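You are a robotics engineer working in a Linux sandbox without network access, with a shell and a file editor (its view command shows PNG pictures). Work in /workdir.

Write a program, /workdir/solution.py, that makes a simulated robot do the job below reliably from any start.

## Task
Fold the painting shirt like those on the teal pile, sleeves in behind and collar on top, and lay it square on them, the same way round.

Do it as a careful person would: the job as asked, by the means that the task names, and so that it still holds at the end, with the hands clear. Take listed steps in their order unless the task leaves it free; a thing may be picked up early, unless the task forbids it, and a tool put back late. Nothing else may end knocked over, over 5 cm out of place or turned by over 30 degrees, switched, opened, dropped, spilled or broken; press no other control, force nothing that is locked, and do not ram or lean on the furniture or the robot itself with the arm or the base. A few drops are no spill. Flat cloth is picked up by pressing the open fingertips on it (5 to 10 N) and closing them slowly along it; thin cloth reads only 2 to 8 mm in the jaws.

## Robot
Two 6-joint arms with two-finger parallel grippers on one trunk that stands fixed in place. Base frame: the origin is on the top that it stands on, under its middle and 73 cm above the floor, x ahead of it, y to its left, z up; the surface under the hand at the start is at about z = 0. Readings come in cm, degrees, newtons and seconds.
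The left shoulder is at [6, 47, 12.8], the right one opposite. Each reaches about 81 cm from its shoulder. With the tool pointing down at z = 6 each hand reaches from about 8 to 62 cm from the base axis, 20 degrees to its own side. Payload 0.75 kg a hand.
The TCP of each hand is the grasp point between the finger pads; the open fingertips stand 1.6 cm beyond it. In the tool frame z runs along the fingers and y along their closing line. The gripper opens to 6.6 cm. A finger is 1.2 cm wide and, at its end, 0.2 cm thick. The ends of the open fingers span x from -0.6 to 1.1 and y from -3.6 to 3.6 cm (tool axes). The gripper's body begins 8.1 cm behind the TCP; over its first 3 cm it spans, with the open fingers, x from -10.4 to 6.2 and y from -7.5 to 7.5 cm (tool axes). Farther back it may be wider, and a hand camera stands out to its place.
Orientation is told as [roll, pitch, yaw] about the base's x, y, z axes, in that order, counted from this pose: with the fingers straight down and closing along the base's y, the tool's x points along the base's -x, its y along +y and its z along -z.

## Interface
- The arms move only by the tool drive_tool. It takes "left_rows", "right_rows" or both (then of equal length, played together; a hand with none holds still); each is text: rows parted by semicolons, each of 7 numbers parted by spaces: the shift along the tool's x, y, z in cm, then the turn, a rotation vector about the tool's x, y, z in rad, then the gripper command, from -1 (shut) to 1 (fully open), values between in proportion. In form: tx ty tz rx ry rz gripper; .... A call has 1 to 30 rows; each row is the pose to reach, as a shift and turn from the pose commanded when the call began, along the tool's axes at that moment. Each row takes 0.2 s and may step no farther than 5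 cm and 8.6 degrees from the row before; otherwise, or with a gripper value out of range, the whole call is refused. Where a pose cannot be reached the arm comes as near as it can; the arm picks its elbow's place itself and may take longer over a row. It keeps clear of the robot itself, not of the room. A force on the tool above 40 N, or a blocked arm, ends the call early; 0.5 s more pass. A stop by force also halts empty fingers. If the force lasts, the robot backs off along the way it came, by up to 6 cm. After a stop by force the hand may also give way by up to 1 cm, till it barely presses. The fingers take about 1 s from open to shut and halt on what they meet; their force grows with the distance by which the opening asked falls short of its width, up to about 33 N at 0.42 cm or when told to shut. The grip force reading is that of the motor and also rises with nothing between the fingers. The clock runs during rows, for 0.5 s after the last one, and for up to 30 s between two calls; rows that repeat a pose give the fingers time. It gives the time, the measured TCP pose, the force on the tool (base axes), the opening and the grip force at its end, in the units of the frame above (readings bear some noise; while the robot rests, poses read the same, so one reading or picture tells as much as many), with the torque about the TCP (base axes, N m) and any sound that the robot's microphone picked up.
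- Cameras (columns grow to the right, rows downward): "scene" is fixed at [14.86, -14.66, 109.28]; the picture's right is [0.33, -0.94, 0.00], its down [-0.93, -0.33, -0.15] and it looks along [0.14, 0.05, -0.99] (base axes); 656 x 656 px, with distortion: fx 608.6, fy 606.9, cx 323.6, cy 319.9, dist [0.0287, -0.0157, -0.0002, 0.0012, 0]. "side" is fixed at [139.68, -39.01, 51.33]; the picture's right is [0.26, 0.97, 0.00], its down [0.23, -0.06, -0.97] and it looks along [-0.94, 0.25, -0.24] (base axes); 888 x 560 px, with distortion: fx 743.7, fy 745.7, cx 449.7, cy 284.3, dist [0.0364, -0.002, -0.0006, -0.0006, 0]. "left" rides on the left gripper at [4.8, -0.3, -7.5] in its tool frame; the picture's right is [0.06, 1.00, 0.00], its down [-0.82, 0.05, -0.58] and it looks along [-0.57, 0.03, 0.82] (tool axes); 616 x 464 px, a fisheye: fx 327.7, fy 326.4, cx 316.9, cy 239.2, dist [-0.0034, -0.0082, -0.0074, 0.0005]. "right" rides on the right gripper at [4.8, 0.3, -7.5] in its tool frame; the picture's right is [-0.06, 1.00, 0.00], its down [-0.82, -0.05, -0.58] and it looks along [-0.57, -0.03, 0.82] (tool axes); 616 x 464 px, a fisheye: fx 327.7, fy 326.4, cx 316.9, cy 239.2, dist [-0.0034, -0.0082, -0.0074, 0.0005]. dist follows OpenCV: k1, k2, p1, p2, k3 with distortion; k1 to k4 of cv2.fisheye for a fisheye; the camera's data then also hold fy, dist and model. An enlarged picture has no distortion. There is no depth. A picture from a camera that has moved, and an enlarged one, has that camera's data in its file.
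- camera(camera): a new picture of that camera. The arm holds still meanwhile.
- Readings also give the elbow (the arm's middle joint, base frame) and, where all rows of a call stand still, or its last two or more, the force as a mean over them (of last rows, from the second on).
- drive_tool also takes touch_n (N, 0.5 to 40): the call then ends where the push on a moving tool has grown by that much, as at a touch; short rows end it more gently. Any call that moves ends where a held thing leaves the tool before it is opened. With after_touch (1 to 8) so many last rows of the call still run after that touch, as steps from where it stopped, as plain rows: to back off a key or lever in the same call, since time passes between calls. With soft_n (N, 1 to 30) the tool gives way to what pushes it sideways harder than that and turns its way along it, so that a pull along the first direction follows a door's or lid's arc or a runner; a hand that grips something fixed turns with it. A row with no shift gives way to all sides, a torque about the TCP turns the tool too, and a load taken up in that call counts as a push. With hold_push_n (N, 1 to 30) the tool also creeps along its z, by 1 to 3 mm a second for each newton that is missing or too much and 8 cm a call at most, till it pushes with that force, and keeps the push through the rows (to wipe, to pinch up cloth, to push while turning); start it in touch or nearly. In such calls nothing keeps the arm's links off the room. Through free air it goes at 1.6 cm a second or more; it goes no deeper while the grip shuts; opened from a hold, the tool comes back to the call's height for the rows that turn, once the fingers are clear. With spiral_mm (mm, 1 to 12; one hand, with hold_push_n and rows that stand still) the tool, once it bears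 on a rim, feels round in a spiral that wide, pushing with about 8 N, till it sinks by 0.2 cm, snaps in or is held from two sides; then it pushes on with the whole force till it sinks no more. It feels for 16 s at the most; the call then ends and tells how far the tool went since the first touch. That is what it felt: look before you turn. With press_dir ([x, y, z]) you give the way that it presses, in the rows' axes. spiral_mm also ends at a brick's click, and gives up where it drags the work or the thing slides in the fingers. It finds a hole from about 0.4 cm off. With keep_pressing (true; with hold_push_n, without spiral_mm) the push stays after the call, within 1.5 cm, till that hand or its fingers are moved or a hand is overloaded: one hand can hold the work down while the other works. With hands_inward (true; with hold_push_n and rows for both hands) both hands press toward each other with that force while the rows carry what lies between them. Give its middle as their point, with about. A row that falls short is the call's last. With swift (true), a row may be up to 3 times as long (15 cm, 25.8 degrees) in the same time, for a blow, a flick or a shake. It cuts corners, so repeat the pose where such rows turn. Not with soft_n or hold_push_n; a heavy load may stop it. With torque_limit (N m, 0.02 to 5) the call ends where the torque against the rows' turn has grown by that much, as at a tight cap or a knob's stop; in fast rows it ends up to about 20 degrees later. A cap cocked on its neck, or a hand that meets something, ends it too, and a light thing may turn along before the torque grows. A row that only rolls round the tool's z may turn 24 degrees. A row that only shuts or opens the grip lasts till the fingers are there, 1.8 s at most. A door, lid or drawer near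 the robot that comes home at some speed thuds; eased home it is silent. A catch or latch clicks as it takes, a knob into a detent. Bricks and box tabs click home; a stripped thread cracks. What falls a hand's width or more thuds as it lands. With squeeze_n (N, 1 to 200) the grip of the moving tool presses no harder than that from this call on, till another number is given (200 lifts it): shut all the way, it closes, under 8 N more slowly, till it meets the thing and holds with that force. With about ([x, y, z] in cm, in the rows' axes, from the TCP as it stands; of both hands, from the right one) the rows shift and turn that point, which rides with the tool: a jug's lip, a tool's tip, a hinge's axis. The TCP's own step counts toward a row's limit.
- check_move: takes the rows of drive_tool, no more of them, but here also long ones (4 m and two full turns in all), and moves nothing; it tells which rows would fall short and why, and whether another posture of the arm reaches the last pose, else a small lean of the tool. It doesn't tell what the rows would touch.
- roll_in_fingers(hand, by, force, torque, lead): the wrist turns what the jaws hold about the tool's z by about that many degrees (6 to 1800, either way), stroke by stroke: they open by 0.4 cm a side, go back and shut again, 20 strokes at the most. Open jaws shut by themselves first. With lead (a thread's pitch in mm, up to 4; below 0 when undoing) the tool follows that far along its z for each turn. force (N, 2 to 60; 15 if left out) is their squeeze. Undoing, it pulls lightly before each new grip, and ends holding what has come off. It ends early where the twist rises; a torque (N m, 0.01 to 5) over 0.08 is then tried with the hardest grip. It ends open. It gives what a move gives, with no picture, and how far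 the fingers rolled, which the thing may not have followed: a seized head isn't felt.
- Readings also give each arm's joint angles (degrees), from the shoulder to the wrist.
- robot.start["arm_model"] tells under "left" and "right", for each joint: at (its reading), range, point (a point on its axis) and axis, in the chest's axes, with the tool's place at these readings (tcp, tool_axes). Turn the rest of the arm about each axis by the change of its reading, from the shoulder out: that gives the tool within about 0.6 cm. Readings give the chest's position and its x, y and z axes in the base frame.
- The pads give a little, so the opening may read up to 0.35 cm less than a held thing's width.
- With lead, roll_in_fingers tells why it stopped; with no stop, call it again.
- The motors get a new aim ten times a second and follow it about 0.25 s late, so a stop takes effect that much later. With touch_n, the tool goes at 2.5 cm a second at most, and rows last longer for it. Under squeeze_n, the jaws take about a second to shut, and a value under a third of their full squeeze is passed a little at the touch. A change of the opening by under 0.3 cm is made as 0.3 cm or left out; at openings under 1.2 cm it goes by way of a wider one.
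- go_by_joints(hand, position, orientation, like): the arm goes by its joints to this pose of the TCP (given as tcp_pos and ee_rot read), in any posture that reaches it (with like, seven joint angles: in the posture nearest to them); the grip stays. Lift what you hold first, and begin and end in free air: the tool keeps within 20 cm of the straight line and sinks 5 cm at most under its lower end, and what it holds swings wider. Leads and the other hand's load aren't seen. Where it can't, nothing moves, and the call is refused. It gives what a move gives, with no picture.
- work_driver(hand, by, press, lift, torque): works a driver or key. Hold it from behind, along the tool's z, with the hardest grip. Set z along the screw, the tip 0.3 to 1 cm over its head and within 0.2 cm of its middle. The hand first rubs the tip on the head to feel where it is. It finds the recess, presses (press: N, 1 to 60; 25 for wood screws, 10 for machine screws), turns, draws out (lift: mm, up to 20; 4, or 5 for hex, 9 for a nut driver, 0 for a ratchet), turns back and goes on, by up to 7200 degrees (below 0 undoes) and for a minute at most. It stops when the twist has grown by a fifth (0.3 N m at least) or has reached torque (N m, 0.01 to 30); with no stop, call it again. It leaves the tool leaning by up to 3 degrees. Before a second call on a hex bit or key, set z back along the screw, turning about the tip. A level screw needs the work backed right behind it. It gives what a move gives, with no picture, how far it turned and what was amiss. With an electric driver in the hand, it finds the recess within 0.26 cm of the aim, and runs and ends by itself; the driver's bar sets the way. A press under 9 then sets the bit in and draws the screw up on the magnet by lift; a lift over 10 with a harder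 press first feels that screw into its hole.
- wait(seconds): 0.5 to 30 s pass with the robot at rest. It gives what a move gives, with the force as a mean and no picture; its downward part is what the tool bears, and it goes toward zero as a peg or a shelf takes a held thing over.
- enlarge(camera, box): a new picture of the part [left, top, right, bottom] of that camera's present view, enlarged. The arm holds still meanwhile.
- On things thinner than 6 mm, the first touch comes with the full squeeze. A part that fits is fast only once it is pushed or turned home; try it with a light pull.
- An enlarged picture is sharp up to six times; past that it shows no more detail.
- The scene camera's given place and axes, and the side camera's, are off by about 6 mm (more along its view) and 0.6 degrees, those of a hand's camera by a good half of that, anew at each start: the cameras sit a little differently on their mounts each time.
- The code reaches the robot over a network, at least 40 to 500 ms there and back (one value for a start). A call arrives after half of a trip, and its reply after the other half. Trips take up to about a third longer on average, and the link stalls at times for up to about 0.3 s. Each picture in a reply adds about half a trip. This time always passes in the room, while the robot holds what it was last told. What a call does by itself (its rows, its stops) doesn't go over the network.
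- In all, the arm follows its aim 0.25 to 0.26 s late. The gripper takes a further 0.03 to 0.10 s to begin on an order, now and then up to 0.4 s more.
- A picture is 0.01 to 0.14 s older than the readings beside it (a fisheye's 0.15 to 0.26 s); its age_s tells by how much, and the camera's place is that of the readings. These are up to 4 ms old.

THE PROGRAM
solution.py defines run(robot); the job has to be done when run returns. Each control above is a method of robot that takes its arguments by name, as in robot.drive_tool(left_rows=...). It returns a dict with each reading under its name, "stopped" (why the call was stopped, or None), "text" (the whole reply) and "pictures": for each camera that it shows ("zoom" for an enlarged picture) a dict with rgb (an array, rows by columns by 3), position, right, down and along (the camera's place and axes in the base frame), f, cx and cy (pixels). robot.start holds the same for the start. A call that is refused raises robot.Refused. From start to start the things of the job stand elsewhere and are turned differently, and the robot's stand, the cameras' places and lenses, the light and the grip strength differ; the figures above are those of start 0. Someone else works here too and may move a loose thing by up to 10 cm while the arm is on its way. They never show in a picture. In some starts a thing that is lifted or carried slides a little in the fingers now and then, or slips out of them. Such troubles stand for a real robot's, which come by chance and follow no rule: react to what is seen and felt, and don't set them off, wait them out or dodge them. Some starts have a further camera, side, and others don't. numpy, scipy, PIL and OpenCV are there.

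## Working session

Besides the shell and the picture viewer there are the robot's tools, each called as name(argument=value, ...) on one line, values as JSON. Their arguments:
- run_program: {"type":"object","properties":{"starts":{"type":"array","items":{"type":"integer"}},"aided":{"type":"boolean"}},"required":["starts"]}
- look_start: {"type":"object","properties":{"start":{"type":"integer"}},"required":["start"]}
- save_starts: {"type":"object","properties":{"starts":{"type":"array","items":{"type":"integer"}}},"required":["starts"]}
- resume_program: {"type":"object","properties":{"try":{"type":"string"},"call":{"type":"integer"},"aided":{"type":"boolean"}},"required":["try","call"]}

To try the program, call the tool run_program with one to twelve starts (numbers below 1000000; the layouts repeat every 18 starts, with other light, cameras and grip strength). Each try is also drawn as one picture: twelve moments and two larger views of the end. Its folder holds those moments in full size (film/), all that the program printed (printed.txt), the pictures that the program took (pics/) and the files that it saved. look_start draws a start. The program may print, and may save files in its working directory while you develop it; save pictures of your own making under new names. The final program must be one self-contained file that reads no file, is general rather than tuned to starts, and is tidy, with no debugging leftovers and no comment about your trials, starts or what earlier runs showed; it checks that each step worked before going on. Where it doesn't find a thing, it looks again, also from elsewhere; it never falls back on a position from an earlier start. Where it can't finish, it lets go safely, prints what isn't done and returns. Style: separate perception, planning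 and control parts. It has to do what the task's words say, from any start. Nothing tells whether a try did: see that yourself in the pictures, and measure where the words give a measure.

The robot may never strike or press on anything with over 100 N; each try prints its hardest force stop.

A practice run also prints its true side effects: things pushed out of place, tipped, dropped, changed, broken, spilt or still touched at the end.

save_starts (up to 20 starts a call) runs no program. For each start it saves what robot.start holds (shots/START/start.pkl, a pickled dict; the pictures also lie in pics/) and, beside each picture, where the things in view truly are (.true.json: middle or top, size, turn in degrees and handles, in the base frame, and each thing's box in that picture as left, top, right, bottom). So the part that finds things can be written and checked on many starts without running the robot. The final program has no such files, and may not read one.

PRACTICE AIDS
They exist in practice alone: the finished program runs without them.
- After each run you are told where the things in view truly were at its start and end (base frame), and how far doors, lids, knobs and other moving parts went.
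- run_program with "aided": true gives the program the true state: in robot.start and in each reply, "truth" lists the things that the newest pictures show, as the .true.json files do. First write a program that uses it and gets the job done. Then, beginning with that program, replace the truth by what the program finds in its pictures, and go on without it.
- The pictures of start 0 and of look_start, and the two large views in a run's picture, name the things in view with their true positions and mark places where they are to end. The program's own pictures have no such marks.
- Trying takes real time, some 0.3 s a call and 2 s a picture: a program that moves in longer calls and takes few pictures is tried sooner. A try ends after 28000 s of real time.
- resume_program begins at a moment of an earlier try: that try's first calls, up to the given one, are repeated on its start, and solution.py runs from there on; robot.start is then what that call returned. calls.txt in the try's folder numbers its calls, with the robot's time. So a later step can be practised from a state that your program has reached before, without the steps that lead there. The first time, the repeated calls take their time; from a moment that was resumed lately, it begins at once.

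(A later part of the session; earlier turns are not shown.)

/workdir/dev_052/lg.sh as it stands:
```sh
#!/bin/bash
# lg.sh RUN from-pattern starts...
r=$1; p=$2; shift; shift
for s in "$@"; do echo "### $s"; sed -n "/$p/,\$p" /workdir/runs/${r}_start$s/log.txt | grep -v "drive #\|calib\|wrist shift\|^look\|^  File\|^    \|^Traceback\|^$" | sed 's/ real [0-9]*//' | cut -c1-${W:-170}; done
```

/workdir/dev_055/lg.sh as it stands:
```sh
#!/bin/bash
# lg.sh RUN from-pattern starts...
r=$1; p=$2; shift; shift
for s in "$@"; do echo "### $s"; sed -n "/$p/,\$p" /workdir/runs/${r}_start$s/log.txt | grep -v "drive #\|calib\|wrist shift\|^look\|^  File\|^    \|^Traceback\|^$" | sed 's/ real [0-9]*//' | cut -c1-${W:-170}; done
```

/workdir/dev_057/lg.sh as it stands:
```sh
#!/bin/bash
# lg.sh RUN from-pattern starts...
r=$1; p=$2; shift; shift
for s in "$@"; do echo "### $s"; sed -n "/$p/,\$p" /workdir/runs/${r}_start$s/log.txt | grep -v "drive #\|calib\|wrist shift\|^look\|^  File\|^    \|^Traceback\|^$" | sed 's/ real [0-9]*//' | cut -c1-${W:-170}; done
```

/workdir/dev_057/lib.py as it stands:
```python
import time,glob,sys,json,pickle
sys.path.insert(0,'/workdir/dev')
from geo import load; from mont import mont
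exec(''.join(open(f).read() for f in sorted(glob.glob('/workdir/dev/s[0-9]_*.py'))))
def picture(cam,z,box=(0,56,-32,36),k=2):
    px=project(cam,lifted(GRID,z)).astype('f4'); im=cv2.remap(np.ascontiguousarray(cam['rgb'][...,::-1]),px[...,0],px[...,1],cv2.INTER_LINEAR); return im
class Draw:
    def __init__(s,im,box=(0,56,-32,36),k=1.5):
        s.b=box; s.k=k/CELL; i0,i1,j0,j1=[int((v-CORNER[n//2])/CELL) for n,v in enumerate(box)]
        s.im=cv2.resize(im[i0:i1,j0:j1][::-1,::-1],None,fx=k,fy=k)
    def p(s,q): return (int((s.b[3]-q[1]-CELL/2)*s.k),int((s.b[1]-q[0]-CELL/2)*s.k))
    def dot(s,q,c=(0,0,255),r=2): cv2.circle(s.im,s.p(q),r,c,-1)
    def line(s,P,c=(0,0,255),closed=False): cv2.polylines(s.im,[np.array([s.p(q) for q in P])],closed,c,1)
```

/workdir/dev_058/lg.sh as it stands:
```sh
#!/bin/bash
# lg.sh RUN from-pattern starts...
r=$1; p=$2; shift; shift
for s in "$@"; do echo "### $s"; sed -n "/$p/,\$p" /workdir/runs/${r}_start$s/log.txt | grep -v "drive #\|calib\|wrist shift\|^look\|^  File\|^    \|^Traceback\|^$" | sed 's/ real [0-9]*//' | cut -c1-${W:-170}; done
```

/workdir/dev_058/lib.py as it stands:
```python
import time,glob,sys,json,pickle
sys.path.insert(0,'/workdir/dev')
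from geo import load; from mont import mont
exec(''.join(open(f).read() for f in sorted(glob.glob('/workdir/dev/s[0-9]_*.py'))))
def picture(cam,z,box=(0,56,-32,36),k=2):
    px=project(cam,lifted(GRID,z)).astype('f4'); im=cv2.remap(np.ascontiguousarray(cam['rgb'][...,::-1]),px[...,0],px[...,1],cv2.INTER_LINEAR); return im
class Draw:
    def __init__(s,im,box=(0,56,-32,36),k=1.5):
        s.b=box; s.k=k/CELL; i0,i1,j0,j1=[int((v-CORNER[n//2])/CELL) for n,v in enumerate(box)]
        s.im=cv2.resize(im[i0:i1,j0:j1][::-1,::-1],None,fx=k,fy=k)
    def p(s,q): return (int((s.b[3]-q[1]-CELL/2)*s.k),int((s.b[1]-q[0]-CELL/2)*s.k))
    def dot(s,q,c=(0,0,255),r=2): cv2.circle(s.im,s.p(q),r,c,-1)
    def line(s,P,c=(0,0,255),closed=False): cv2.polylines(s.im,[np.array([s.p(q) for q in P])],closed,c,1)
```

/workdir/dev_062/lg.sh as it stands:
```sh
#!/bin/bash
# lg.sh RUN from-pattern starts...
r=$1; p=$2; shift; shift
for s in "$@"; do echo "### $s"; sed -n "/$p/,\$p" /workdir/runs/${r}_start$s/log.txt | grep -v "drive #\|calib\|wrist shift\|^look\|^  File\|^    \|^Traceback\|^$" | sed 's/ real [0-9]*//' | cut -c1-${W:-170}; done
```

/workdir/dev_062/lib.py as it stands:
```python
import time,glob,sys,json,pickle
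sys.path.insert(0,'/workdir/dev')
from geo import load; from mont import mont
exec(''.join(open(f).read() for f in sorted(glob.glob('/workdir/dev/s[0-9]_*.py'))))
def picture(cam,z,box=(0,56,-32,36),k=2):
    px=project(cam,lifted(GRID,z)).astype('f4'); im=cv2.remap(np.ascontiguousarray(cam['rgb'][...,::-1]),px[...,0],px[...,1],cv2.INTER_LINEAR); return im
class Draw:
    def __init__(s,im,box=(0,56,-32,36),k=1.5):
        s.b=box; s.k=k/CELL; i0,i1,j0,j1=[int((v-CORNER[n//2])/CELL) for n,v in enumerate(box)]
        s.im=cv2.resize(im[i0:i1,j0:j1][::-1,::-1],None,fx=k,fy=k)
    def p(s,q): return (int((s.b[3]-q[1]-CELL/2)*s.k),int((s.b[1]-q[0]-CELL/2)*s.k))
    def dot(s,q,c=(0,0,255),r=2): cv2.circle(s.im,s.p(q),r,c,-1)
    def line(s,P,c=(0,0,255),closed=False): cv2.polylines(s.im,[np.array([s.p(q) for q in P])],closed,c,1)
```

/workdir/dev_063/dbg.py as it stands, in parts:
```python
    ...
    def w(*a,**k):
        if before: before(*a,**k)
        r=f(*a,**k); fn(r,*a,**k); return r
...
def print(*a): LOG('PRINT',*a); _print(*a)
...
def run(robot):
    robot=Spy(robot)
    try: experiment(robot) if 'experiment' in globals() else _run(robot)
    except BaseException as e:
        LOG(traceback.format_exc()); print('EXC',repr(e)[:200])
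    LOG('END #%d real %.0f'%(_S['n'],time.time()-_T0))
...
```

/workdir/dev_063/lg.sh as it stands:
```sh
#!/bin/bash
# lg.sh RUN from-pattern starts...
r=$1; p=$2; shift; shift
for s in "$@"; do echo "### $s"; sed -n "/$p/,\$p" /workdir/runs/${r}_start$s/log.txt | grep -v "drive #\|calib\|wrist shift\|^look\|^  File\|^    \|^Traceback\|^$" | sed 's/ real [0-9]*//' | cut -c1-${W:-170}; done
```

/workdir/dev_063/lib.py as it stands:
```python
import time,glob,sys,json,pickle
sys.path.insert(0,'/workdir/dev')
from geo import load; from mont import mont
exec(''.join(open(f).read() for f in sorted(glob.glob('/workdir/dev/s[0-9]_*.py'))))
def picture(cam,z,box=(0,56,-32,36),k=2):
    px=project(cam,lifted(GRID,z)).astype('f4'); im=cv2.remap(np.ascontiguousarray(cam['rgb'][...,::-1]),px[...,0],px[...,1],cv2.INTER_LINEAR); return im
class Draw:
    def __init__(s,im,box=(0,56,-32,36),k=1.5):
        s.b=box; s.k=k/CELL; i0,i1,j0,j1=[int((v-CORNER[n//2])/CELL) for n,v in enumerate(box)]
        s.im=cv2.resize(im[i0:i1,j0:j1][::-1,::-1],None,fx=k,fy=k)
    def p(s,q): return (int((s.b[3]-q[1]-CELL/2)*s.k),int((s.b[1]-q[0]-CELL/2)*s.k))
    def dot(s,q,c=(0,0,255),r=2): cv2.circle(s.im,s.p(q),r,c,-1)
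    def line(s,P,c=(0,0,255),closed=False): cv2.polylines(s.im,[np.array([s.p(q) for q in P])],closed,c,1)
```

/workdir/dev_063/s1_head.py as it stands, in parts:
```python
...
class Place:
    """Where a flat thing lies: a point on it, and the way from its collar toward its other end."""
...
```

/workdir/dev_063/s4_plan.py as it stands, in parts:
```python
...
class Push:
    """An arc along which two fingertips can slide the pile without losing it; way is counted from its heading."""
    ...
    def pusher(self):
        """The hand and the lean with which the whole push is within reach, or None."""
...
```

View /workdir/runs/063_start56/film.png

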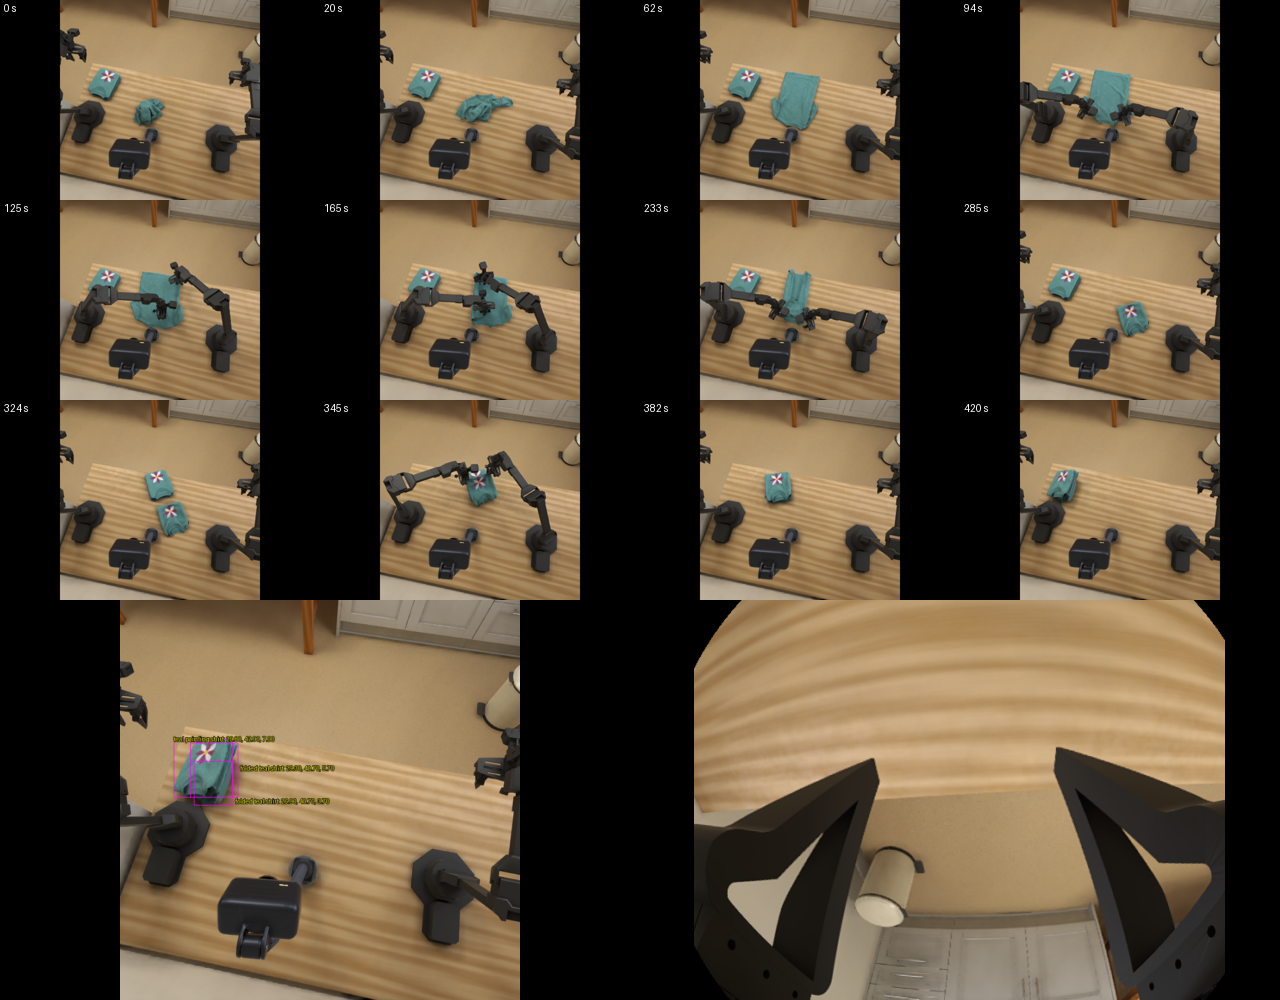

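```bash
cd /workdir && W=230 dev/lg.sh 063 "== return_pile" 56 | tail -42; sed -n '/== return_pile/,$p' runs/063_start56/log.txt | grep drive | tail -12 | cut -c1-200
```

```text
### 56
== return_pile #209
laid REL mid[0.5,-0.4] hem[[-8.8,-4.7],[-7.9,4.7]] cuffs[[-4.5,2.8],[-0.7,1.7]] neck[-10.7,-1.0] top8.4
box [38.0,1.4,28.6] [22.0,19.2] out 0.4 ['[36.9,2.5,27.0]', '[38.3,2.3,28.0]']
pushes r15 w90 s0 l18 t-11 c0.8 ->[31.7,17.7,17.8] | l15 w90 s-1 l25 t-29 c1.5 ->[30.9,42.4,-11.2]
  table right ? [44.2,-10.4,1.1] [-6.0,14.0]
box [32.1,16.7,16.8] [21.8,18.4] out 0.3 ['[31.2,16.2,17.0]', '[32.6,17.2,17.0]']
pushes r30 w90 s0 l3 t0 c-0.0 ->[31.9,19.2,16.8] | l15 w90 s0 l23 t-28 c1.5 ->[30.9,42.4,-11.2]
  table right ? [36.5,4.1,1.1] [-8.0,29.0]
box [31.4,18.7,17.8] [21.9,18.3] out 0.4 ['[30.4,18.2,16.0]', '[31.8,19.2,17.0]']
pushes l15 w90 s0 l24 t-29 c1.5 ->[30.9,42.4,-11.2]
  table left ? [34.5,5.8,1.1] [-3.0,15.0]
box [29.0,42.3,-4.2] [23.2,15.9] out 1.5 ['[30.4,18.2,16.0]', '[26.9,40.7,4.0]']
FINAL REL mid[3.0,2.0] hem[[-6.6,-0.7],[-4.7,7.5]] cuffs[[-1.3,5.2],[2.4,4.2]] neck[-8.2,3.1] top12.8 [29.5,41.8,-4.2] home [30.9,42.4,-11.2]
END #245
    drive #227 t386.5 n5  r tip[36.5,3.8,1.8] err[-0.0,-0.3,-0.3] F[2.0,2.0,3.0] o6.60 
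    drive #228 t388.9 n9 3.0 r tip[36.4,3.8,1.0] err[-0.1,-0.3,-1.1] F[-1.0,-6.0,6.0] o6.60 
    drive #229 t390.1 n3  r tip[36.6,4.3,11.5] err[0.2,0.2,-0.6] F[-1.0,0.0,-4.0] o6.60 
    drive #231 t392.6 n5  r tip[36.6,4.0,0.9] err[0.1,-0.1,-0.0] F[1.0,-0.0,11.0] o6.60 
    drive #232 t395.6 n12  r tip[35.3,7.0,0.9] err[-0.2,0.1,-0.0] F[10.0,13.0,-2.0] o6.60 
    drive #233 t397.0 n4  r tip[35.5,7.2,14.9] err[-0.0,0.3,1.0] F[-2.0,-2.0,-4.0] o6.60 
    drive #237 t403.3 n5  l tip[34.5,5.9,2.1] err[-0.0,0.0,0.0] F[2.0,-2.0,2.0] o6.60 
    drive #238 t405.7 n9 3.0 l tip[34.5,5.9,-0.1] err[-0.0,0.1,-2.2] F[0.0,-1.0,3.0] o6.60 
    drive #239 t406.9 n3  l tip[34.3,5.8,10.4] err[-0.2,-0.1,-1.7] F[9.0,-13.0,2.0] o6.60 
    drive #241 t409.6 n6  l tip[34.5,5.9,-0.0] err[-0.0,0.0,-0.0] F[1.0,-3.0,3.0] o6.60 
    drive #242 t416.2 n30  l tip[27.2,30.6,0.1] err[0.3,0.4,0.1] F[-3.0,11.0,9.0] o6.60 
    drive #243 t417.6 n4  l tip[27.1,30.1,13.1] err[0.2,-0.1,0.1] F[0.0,-0.0,-5.0] o6.60 
```

```bash
cd /workdir && for s in 55 59 50 60; do echo "--- $s"; grep -B3 -A70 "== dock_pile" runs/063_start$s/log.txt | grep "^PACKET\|^stack\|^pushes\|^PRINT" | cut -c1-150 | head -24; done
```

```text
--- 55
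PACKET [15.2,-12.4,35.8] [21.5,18.6] flower [4.4,-0.6] length 0.29 width 0.14 sticking out 0.82 hollow 0.78 fold 0.07 off the middle 0.30 ridges 0.46 
stack [30.6,47.3,-7.1] true ['[29.8,48.5,-11.0]', '[30.8,48.1,-8.0]']
pushes l15 w-90 s-1 l44 t39 c-1.1 ->[38.9,4.7,31.8]
stack [30.9,22.3,8.4] true ['[29.7,22.7,7.0]', '[30.9,22.9,7.0]']
pushes l15 w-90 s1 l20 t23 c-1.5 ->[38.1,4.1,31.8]
stack [36.5,2.4,26.6] true ['[35.5,3.2,25.0]', '[36.4,2.8,25.0]']
pushes r15 w90 s0 l12 t-22 c2.3 ->[33.3,13.8,5.0] | l15 w-90 s2 l9 t31 c-4.6 ->[36.6,6.0,35.8]
stack [33.6,13.9,6.3] true ['[32.5,13.9,6.0]', '[33.5,14.4,5.0]']
pushes l15 w-90 s0 l9 t30 c-4.5 ->[36.6,6.0,35.8]
stack [36.2,3.9,28.6] true ['[35.1,4.6,28.0]', '[36.0,4.3,27.0]']
pushes r15 w90 s0 l10 t-19 c2.3 ->[32.8,13.8,9.7] | l15 w-90 s3 l9 t26 c-3.9 ->[36.6,6.0,35.8]
stack [33.1,13.8,10.8] true ['[32.0,13.6,10.0]', '[33.1,14.4,10.0]']
pushes l15 w-90 s0 l9 t25 c-3.7 ->[36.6,6.0,35.8]
stack [36.3,4.1,29.5] true ['[35.2,4.9,28.0]', '[36.1,4.6,28.0]']
pushes r15 w90 s0 l10 t-13 c1.5 ->[32.1,13.8,16.9] | l15 w-90 s3 l9 t19 c-2.7 ->[36.6,6.0,35.8]
stack [32.1,13.7,18.2] true ['[31.1,13.7,17.0]', '[32.0,14.3,17.0]']
pushes l15 w-90 s3 l9 t18 c-2.5 ->[36.6,6.0,35.8]
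--- 59
PACKET [16.4,-14.5,32.1] [21.5,18.5] flower [6.0,-0.3] length 0.28 width 0.19 sticking out 0.24 hollow 0.49 fold 0.67 off the middle 0.15 ridges 0.64 
stack [28.4,33.4,-9.4] true ['[27.5,35.0,-13.0]', '[28.5,34.7,-10.0]']
pushes l15 w-90 s0 l26 t46 c-2.3 ->[34.3,9.3,36.5] | l15 w-90 s0 l8 t-4 c0.7 ->[39.0,2.5,32.1]
stack [32.9,7.3,34.2] true ['[31.9,8.6,33.0]', '[32.8,8.3,33.0]']
pushes l15 w-90 s0 l4 t19 c-5.4 ->[36.0,4.1,53.1] | l15 w-90 s0 l7 t-10 c1.8 ->[41.2,-0.6,43.3] | r15 w90 s-1 l4 t-11 c3.8 ->[39.0,2.5,32.1]
stack [36.5,2.7,49.7] true ['[35.9,3.5,49.0]', '[36.4,3.6,49.0]']
pushes l15 w-90 s0 l3 t11 c-4.6 ->[38.9,1.0,60.5] | l15 w-90 s0 l3 t-13 c5.4 ->[41.4,-0.8,47.9] | r15 w90 s-3 l4 t-16 c5.1 ->[39.0,2.5,32.1]
stack [39.8,0.2,58.1] true ['[39.3,0.7,57.0]', '[39.7,1.0,57.0]']
pushes None
PRINT This attempt has failed: there is no way to slide the pile
stack [39.8,0.2,58.1] true ['[39.3,0.7,57.0]', '[39.7,1.0,57.0]']
pushes None
PRINT This attempt has failed: there is no way to slide the pile
stack [39.8,0.2,58.1] true ['[39.3,0.7,57.0]', '[39.7,1.0,57.0]']
pushes None
PRINT This attempt has failed: there is no way to slide the pile
stack [39.7,0.2,58.1] true ['[39.3,0.7,57.0]', '[39.7,1.0,57.0]']
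pushes None
PRINT This attempt has failed: there is no way to slide the pile
stack [39.7,0.2,58.0] true ['[39.3,0.7,57.0]', '[39.7,1.0,57.0]']
pushes None
PRINT This attempt has failed: there is no way to slide the pile
stack [39.8,0.2,58.1] true ['[39.3,0.7,57.0]', '[39.7,1.0,57.0]']
pushes None
--- 50
PACKET [14.1,-12.1,33.6] [21.6,19.6] flower [5.9,-0.7] length 0.26 width 0.29 sticking out 0.54 hollow 0.59 fold 0.59 off the middle 0.37 ridges 0.89 
stack [35.2,39.2,14.6] true ['[33.8,37.8,11.0]', '[34.8,39.1,14.0]']
pushes l15 w-90 s0 l15 t-27 c2.3 ->[35.5,24.4,-12.4] | l15 w-90 s0 l21 t42 c-2.6 ->[38.4,4.1,29.6]
stack [34.6,25.2,-18.2] true ['[33.9,26.0,-18.0]', '[34.4,25.1,-19.0]']
pushes l15 w-90 s0 l20 t52 c-3.3 ->[37.0,6.1,33.6]
stack [35.6,4.7,27.8] true ['[34.5,4.9,27.0]', '[35.3,4.5,27.0]']
pushes r15 w90 s0 l8 t0 c-0.0 ->[32.1,11.4,27.8] | l15 w-90 s4 l7 t6 c-1.0 ->[36.2,5.4,33.6]
stack [32.6,11.4,26.8] true ['[31.7,10.9,27.0]', '[32.4,11.1,26.0]']
pushes l15 w-90 s0 l7 t7 c-1.3 ->[36.2,5.4,33.6]
stack [35.8,4.8,26.8] true ['[34.7,5.0,27.0]', '[35.6,4.6,27.0]']
pushes r15 w90 s0 l6 t0 c-0.0 ->[33.1,10.2,26.8] | l15 w-90 s3 l6 t7 c-1.5 ->[36.2,5.4,33.6]
stack [33.4,10.3,25.4] true ['[32.5,9.9,25.0]', '[33.2,10.1,25.0]']
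pushes l15 w-90 s0 l6 t8 c-1.9 ->[36.2,5.4,33.6]
stack [36.0,4.7,26.8] true ['[34.9,4.9,27.0]', '[35.7,4.5,26.0]']
pushes r15 w90 s0 l6 t0 c-0.0 ->[33.3,10.0,26.8] | l15 w-90 s2 l5 t7 c-1.6 ->[36.2,5.4,33.6]
stack [33.5,10.0,25.2] true ['[32.7,9.7,25.0]', '[33.3,9.8,25.0]']
pushes l15 w-90 s0 l5 t8 c-2.0 ->[36.2,5.4,33.6]
--- 60
PACKET [15.6,-12.1,26.4] [21.9,20.3] flower [5.3,0.8] length 0.12 width 0.60 sticking out 0.39 hollow 0.62 fold 0.23 off the middle 0.42 ridges 0.36 c
stack [41.6,51.3,9.5] true ['[39.9,51.0,6.0]', '[41.0,52.1,9.0]']
pushes l15 w-90 s0 l26 t-31 c1.5 ->[39.1,26.2,-21.1] | l15 w-90 s0 l24 t47 c-2.5 ->[39.9,2.6,26.4]
stack [36.9,27.5,-25.0] true ['[36.3,28.1,-25.0]', '[36.7,28.0,-25.0]']
pushes l15 w-90 s4 l26 t55 c-2.7 ->[39.9,2.6,30.4]
stack [36.9,1.3,26.1] true ['[35.7,1.9,26.0]', '[36.7,1.5,26.0]']
pushes r30 w90 s0 l27 t-16 c0.8 ->[28.6,26.9,9.9] | l15 w-90 s4 l27 t21 c-1.0 ->[39.9,2.6,30.4]
stack [28.5,25.7,9.0] true ['[26.9,25.7,7.0]', '[28.1,26.1,8.0]']
pushes l15 w-90 s0 l3 t0 c-0.0 ->[29.0,22.7,9.0] | l15 w-90 s0 l11 t31 c-3.6 ->[33.5,12.8,39.8] | l15 w-90 s-1 l12 t-13 c1.4 ->[39.9,2.6,26.4]
stack [28.6,22.6,5.5] true ['[27.1,22.9,4.0]', '[28.3,22.9,5.0]']
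pushes l15 w-90 s0 l12 t36 c-3.9 ->[33.3,11.7,41.5] | l15 w-90 s1 l11 t-15 c1.7 ->[39.9,2.6,26.4]
stack [32.8,11.0,38.1] true ['[31.7,11.3,38.0]', '[32.5,11.2,38.0]']
pushes l15 w-90 s0 l4 t11 c-3.1 ->[35.9,7.8,48.9] | l15 w-90 s0 l7 t-23 c4.4 ->[39.9,2.6,26.4]
stack [36.1,7.5,45.1] true ['[35.1,7.6,45.0]', '[35.8,7.6,45.0]']
PACKET [15.6,-12.1,26.3] [22.0,20.3] flower [5.2,0.9] length 0.10 width 0.60 sticking out 0.36 hollow 0.62 fold 0.21 off the middle 0.43 ridges 0.37 c
```

```bash
cd /workdir/runs/063_start56 && ls . film pics | tail -70 | tr '\n' ' '; python3 - <<'EOF'
import cv2,glob,numpy as np
fs=sorted(glob.glob('pics/*_scene.png'))[-3:]
ims=[cv2.resize(cv2.imread(f)[190:400,50:330],None,fx=2.2,fy=2.2,interpolation=cv2.INTER_CUBIC) for f in fs]
cv2.imwrite('/workdir/dev/m1.png',np.hstack(ims))
EOF
```

```text
061_left.json 061_left.png 062_right.json 062_right.png 081_scene.json 081_scene.png 082_scene.json 082_scene.png 093_scene.json 093_scene.png 097_left.json 097_left.png 098_right.json 098_right.png 109_scene.json 109_scene.png 117_scene.json 117_scene.png 127_scene.json 127_scene.png 131_right.json 131_right.png 132_left.json 132_left.png 142_scene.json 142_scene.png 150_scene.json 150_scene.png 154_left.json 154_left.png 155_right.json 155_right.png 165_scene.json 165_scene.png 173_scene.json 173_scene.png 176_right.json 176_right.png 189_scene.json 189_scene.png 190_scene.json 190_scene.png 201_scene.json 201_scene.png 212_scene.json 212_scene.png 213_scene.json 213_scene.png 217_left.json 217_left.png 218_right.json 218_right.png 230_scene.json 230_scene.png 233_scene.json 233_scene.png 240_scene.json 240_scene.png 243_right.json 243_right.png 245_side.json 245_side.png 246_scene.json 246_scene.png 256_scene.json 256_scene.png 266_scene.json 266_scene.png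 276_scene.json 276_scene.png 
```

View /workdir/dev/m1.png

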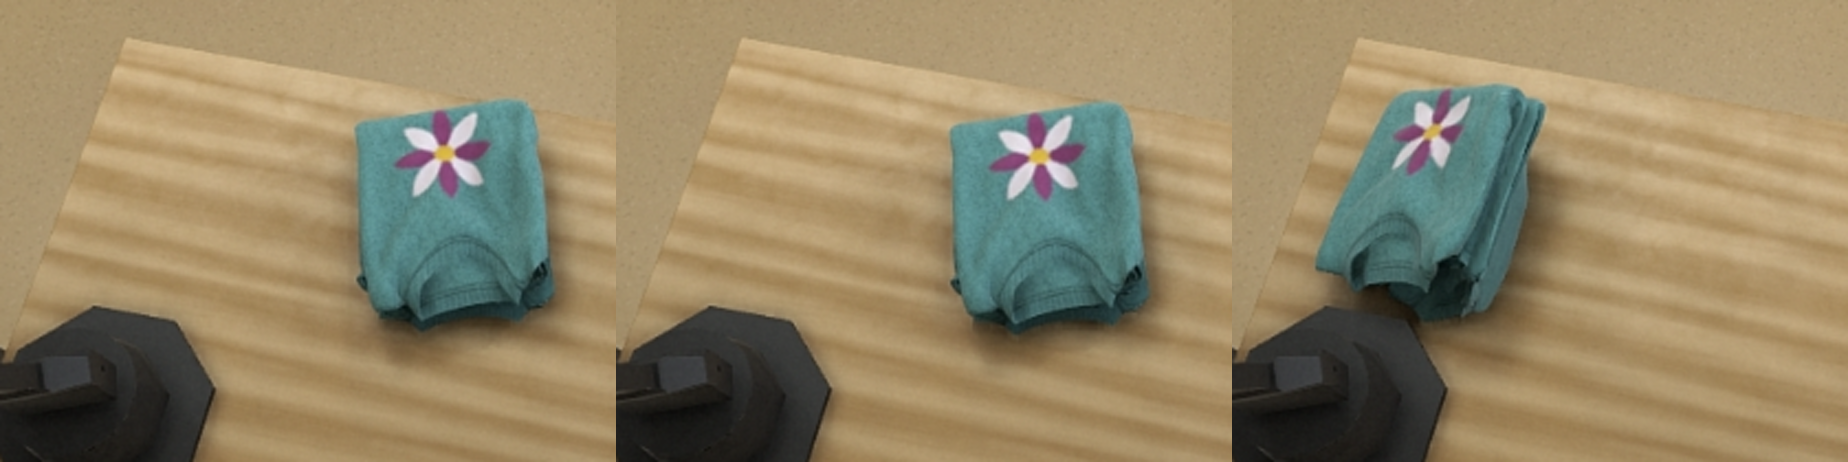

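```bash
cd /workdir/dev && cat > t25.py <<'EOF'
from lib import *
for h in (15,25,35,45,55):
    print('heading',h)
    for y in (12,8,4,0,-4):
        print('%4d'%y,' '.join('%4s'%(lambda r: r[0][0]+str(int(r[1])) if r else '-')(Push(Place(np.array([x,y],float),h),90,10,-10).pusher()) for x in range(33,46)))
EOF
python3 t25.py; python3 - <<'EOF'
import glob,re,json,numpy as np
# heading errors of pushes by start
import subprocess
out=subprocess.run('python3 /workdir/dev/t23.py 063',shell=True,capture_output=True,text=True).stdout
for l in out.splitlines():
    d={}
    for m in re.finditer(r'([lr])\d+ w(-?\d+) l(\d+) t(-?\d+): (\S+) (\S+) r(-?\d+)',l): d.setdefault(m[1]+m[2],[]).append(int(m[7]))
    print(l[:7],d)
EOF
```

```text
heading 15
  12  r20  r25  r25  r25  r30  r30  r35  r35    -    -    -    -    -
   8  r15  r15  r15  r15  r15  r20  r20  r25  r25  r30  r30  r35  r35
   4  r15  r15  r15  r15  r15  r15  r15  r15  r15  r15  r20  r20  r25
   0  r15  r15  r15  r15  r15  r15  r15  r15  r15  r15  r15  r15  r15
  -4  r15  r15  r15  r15  r15  r15  r15  r15  r15  r15  r15  r15  r15
heading 25
  12  r25  r25  r30  r30  r35    -    -    -    -    -    -    -    -
   8  r15  r15  r15  r15  r20  r20  r25  r25  r30  r35    -    -    -
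   4  r15  r15  r15  r15  r15  r15  r15  r15  r15  r20  r20  r25  r30
   0  r15  r15  r15  r15  r15  r15  r15  r15  r15  r15  r15  r15  r15
  -4  r15  r15  r15  r15  r15  r15  r15  r15  r15  r15  r15  r15  r15
heading 35
  12  r30  r35    -    -    -    -    -    -    -    -    -    -    -
   8  r15  r15  r20  r20  r25  r30    -    -    -    -    -    -    -
   4  r15  r15  r15  r15  r15  r15  r15  r15  r20    -    -    -    -
   0  r15  r15  r15  r15  r15  r15  r15  r15  r15  r15  r15    -    -
  -4  r15  r15  r15  r15  r15  r15  r15  r15  r15  r15  r15  r15  r15
heading 45
  12    -    -    -    -    -    -    -    -    -    -    -    -    -
   8    -    -    -    -    -    -    -    -    -    -    -    -    -
   4  r15  r15  r15  r15    -    -    -    -    -    -    -    -    -
   0  r15  r15  r15  r15  r15  r15  r15    -    -    -    -    -    -
  -4  r15  r15  r15  r15  r15  r15  r15  r15  r15  r15    -    -    -
heading 55
  12    -    -    -    -    -    -    -    -    -    -    -    -    -
   8    -    -    -    -    -    -    -    -    -    -    -    -    -
   4    -    -    -    -    -    -    -    -    -    -    -    -    -
   0  r15  r15  r15    -    -    -    -    -    -    -    -    -    -
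  -4  r15  r15  r15  r15  r15  r15    -    -    -    -    -    -    -
063 50  {'l-90': [-6, -6, -7, -7, -6], 'r90': [-1, -1, -2, -3], 'l90': [-6]}
063 51  {'l-90': [-1, -1], 'r90': [-1], 'l90': [2]}
063 52  {'l-90': [0], 'r90': [1, 2], 'l90': [5]}
063 53  {'l-90': [4, 3], 'r90': [1, 0], 'l90': [7]}
063 54  {'l-90': [-4, -4, -5], 'r90': [-2, -4], 'l90': [-2]}
063 55  {'l-90': [-5, -7, -6, -6, -6, -6, -5], 'r90': [1, 1, 1, 1, 1, 1, -5], 'l90': [-1]}
063 56  {'l-90': [2], 'r90': [-1, 1], 'l90': [7]}
063 57  {'l-90': [6, 4], 'r90': [2, 2], 'l90': [8]}
063 58  {'l-90': [-3, -2], 'r90': [-1], 'l90': [0]}
063 59  {'l-90': [-2, -3, -2]}
063 60  {'l-90': [-4, -4, -4, -3, -4], 'r90': [-1, 2], 'l90': [2]}
063 61  {'l-90': [1], 'r90': [-1], 'l90': [4]}
```

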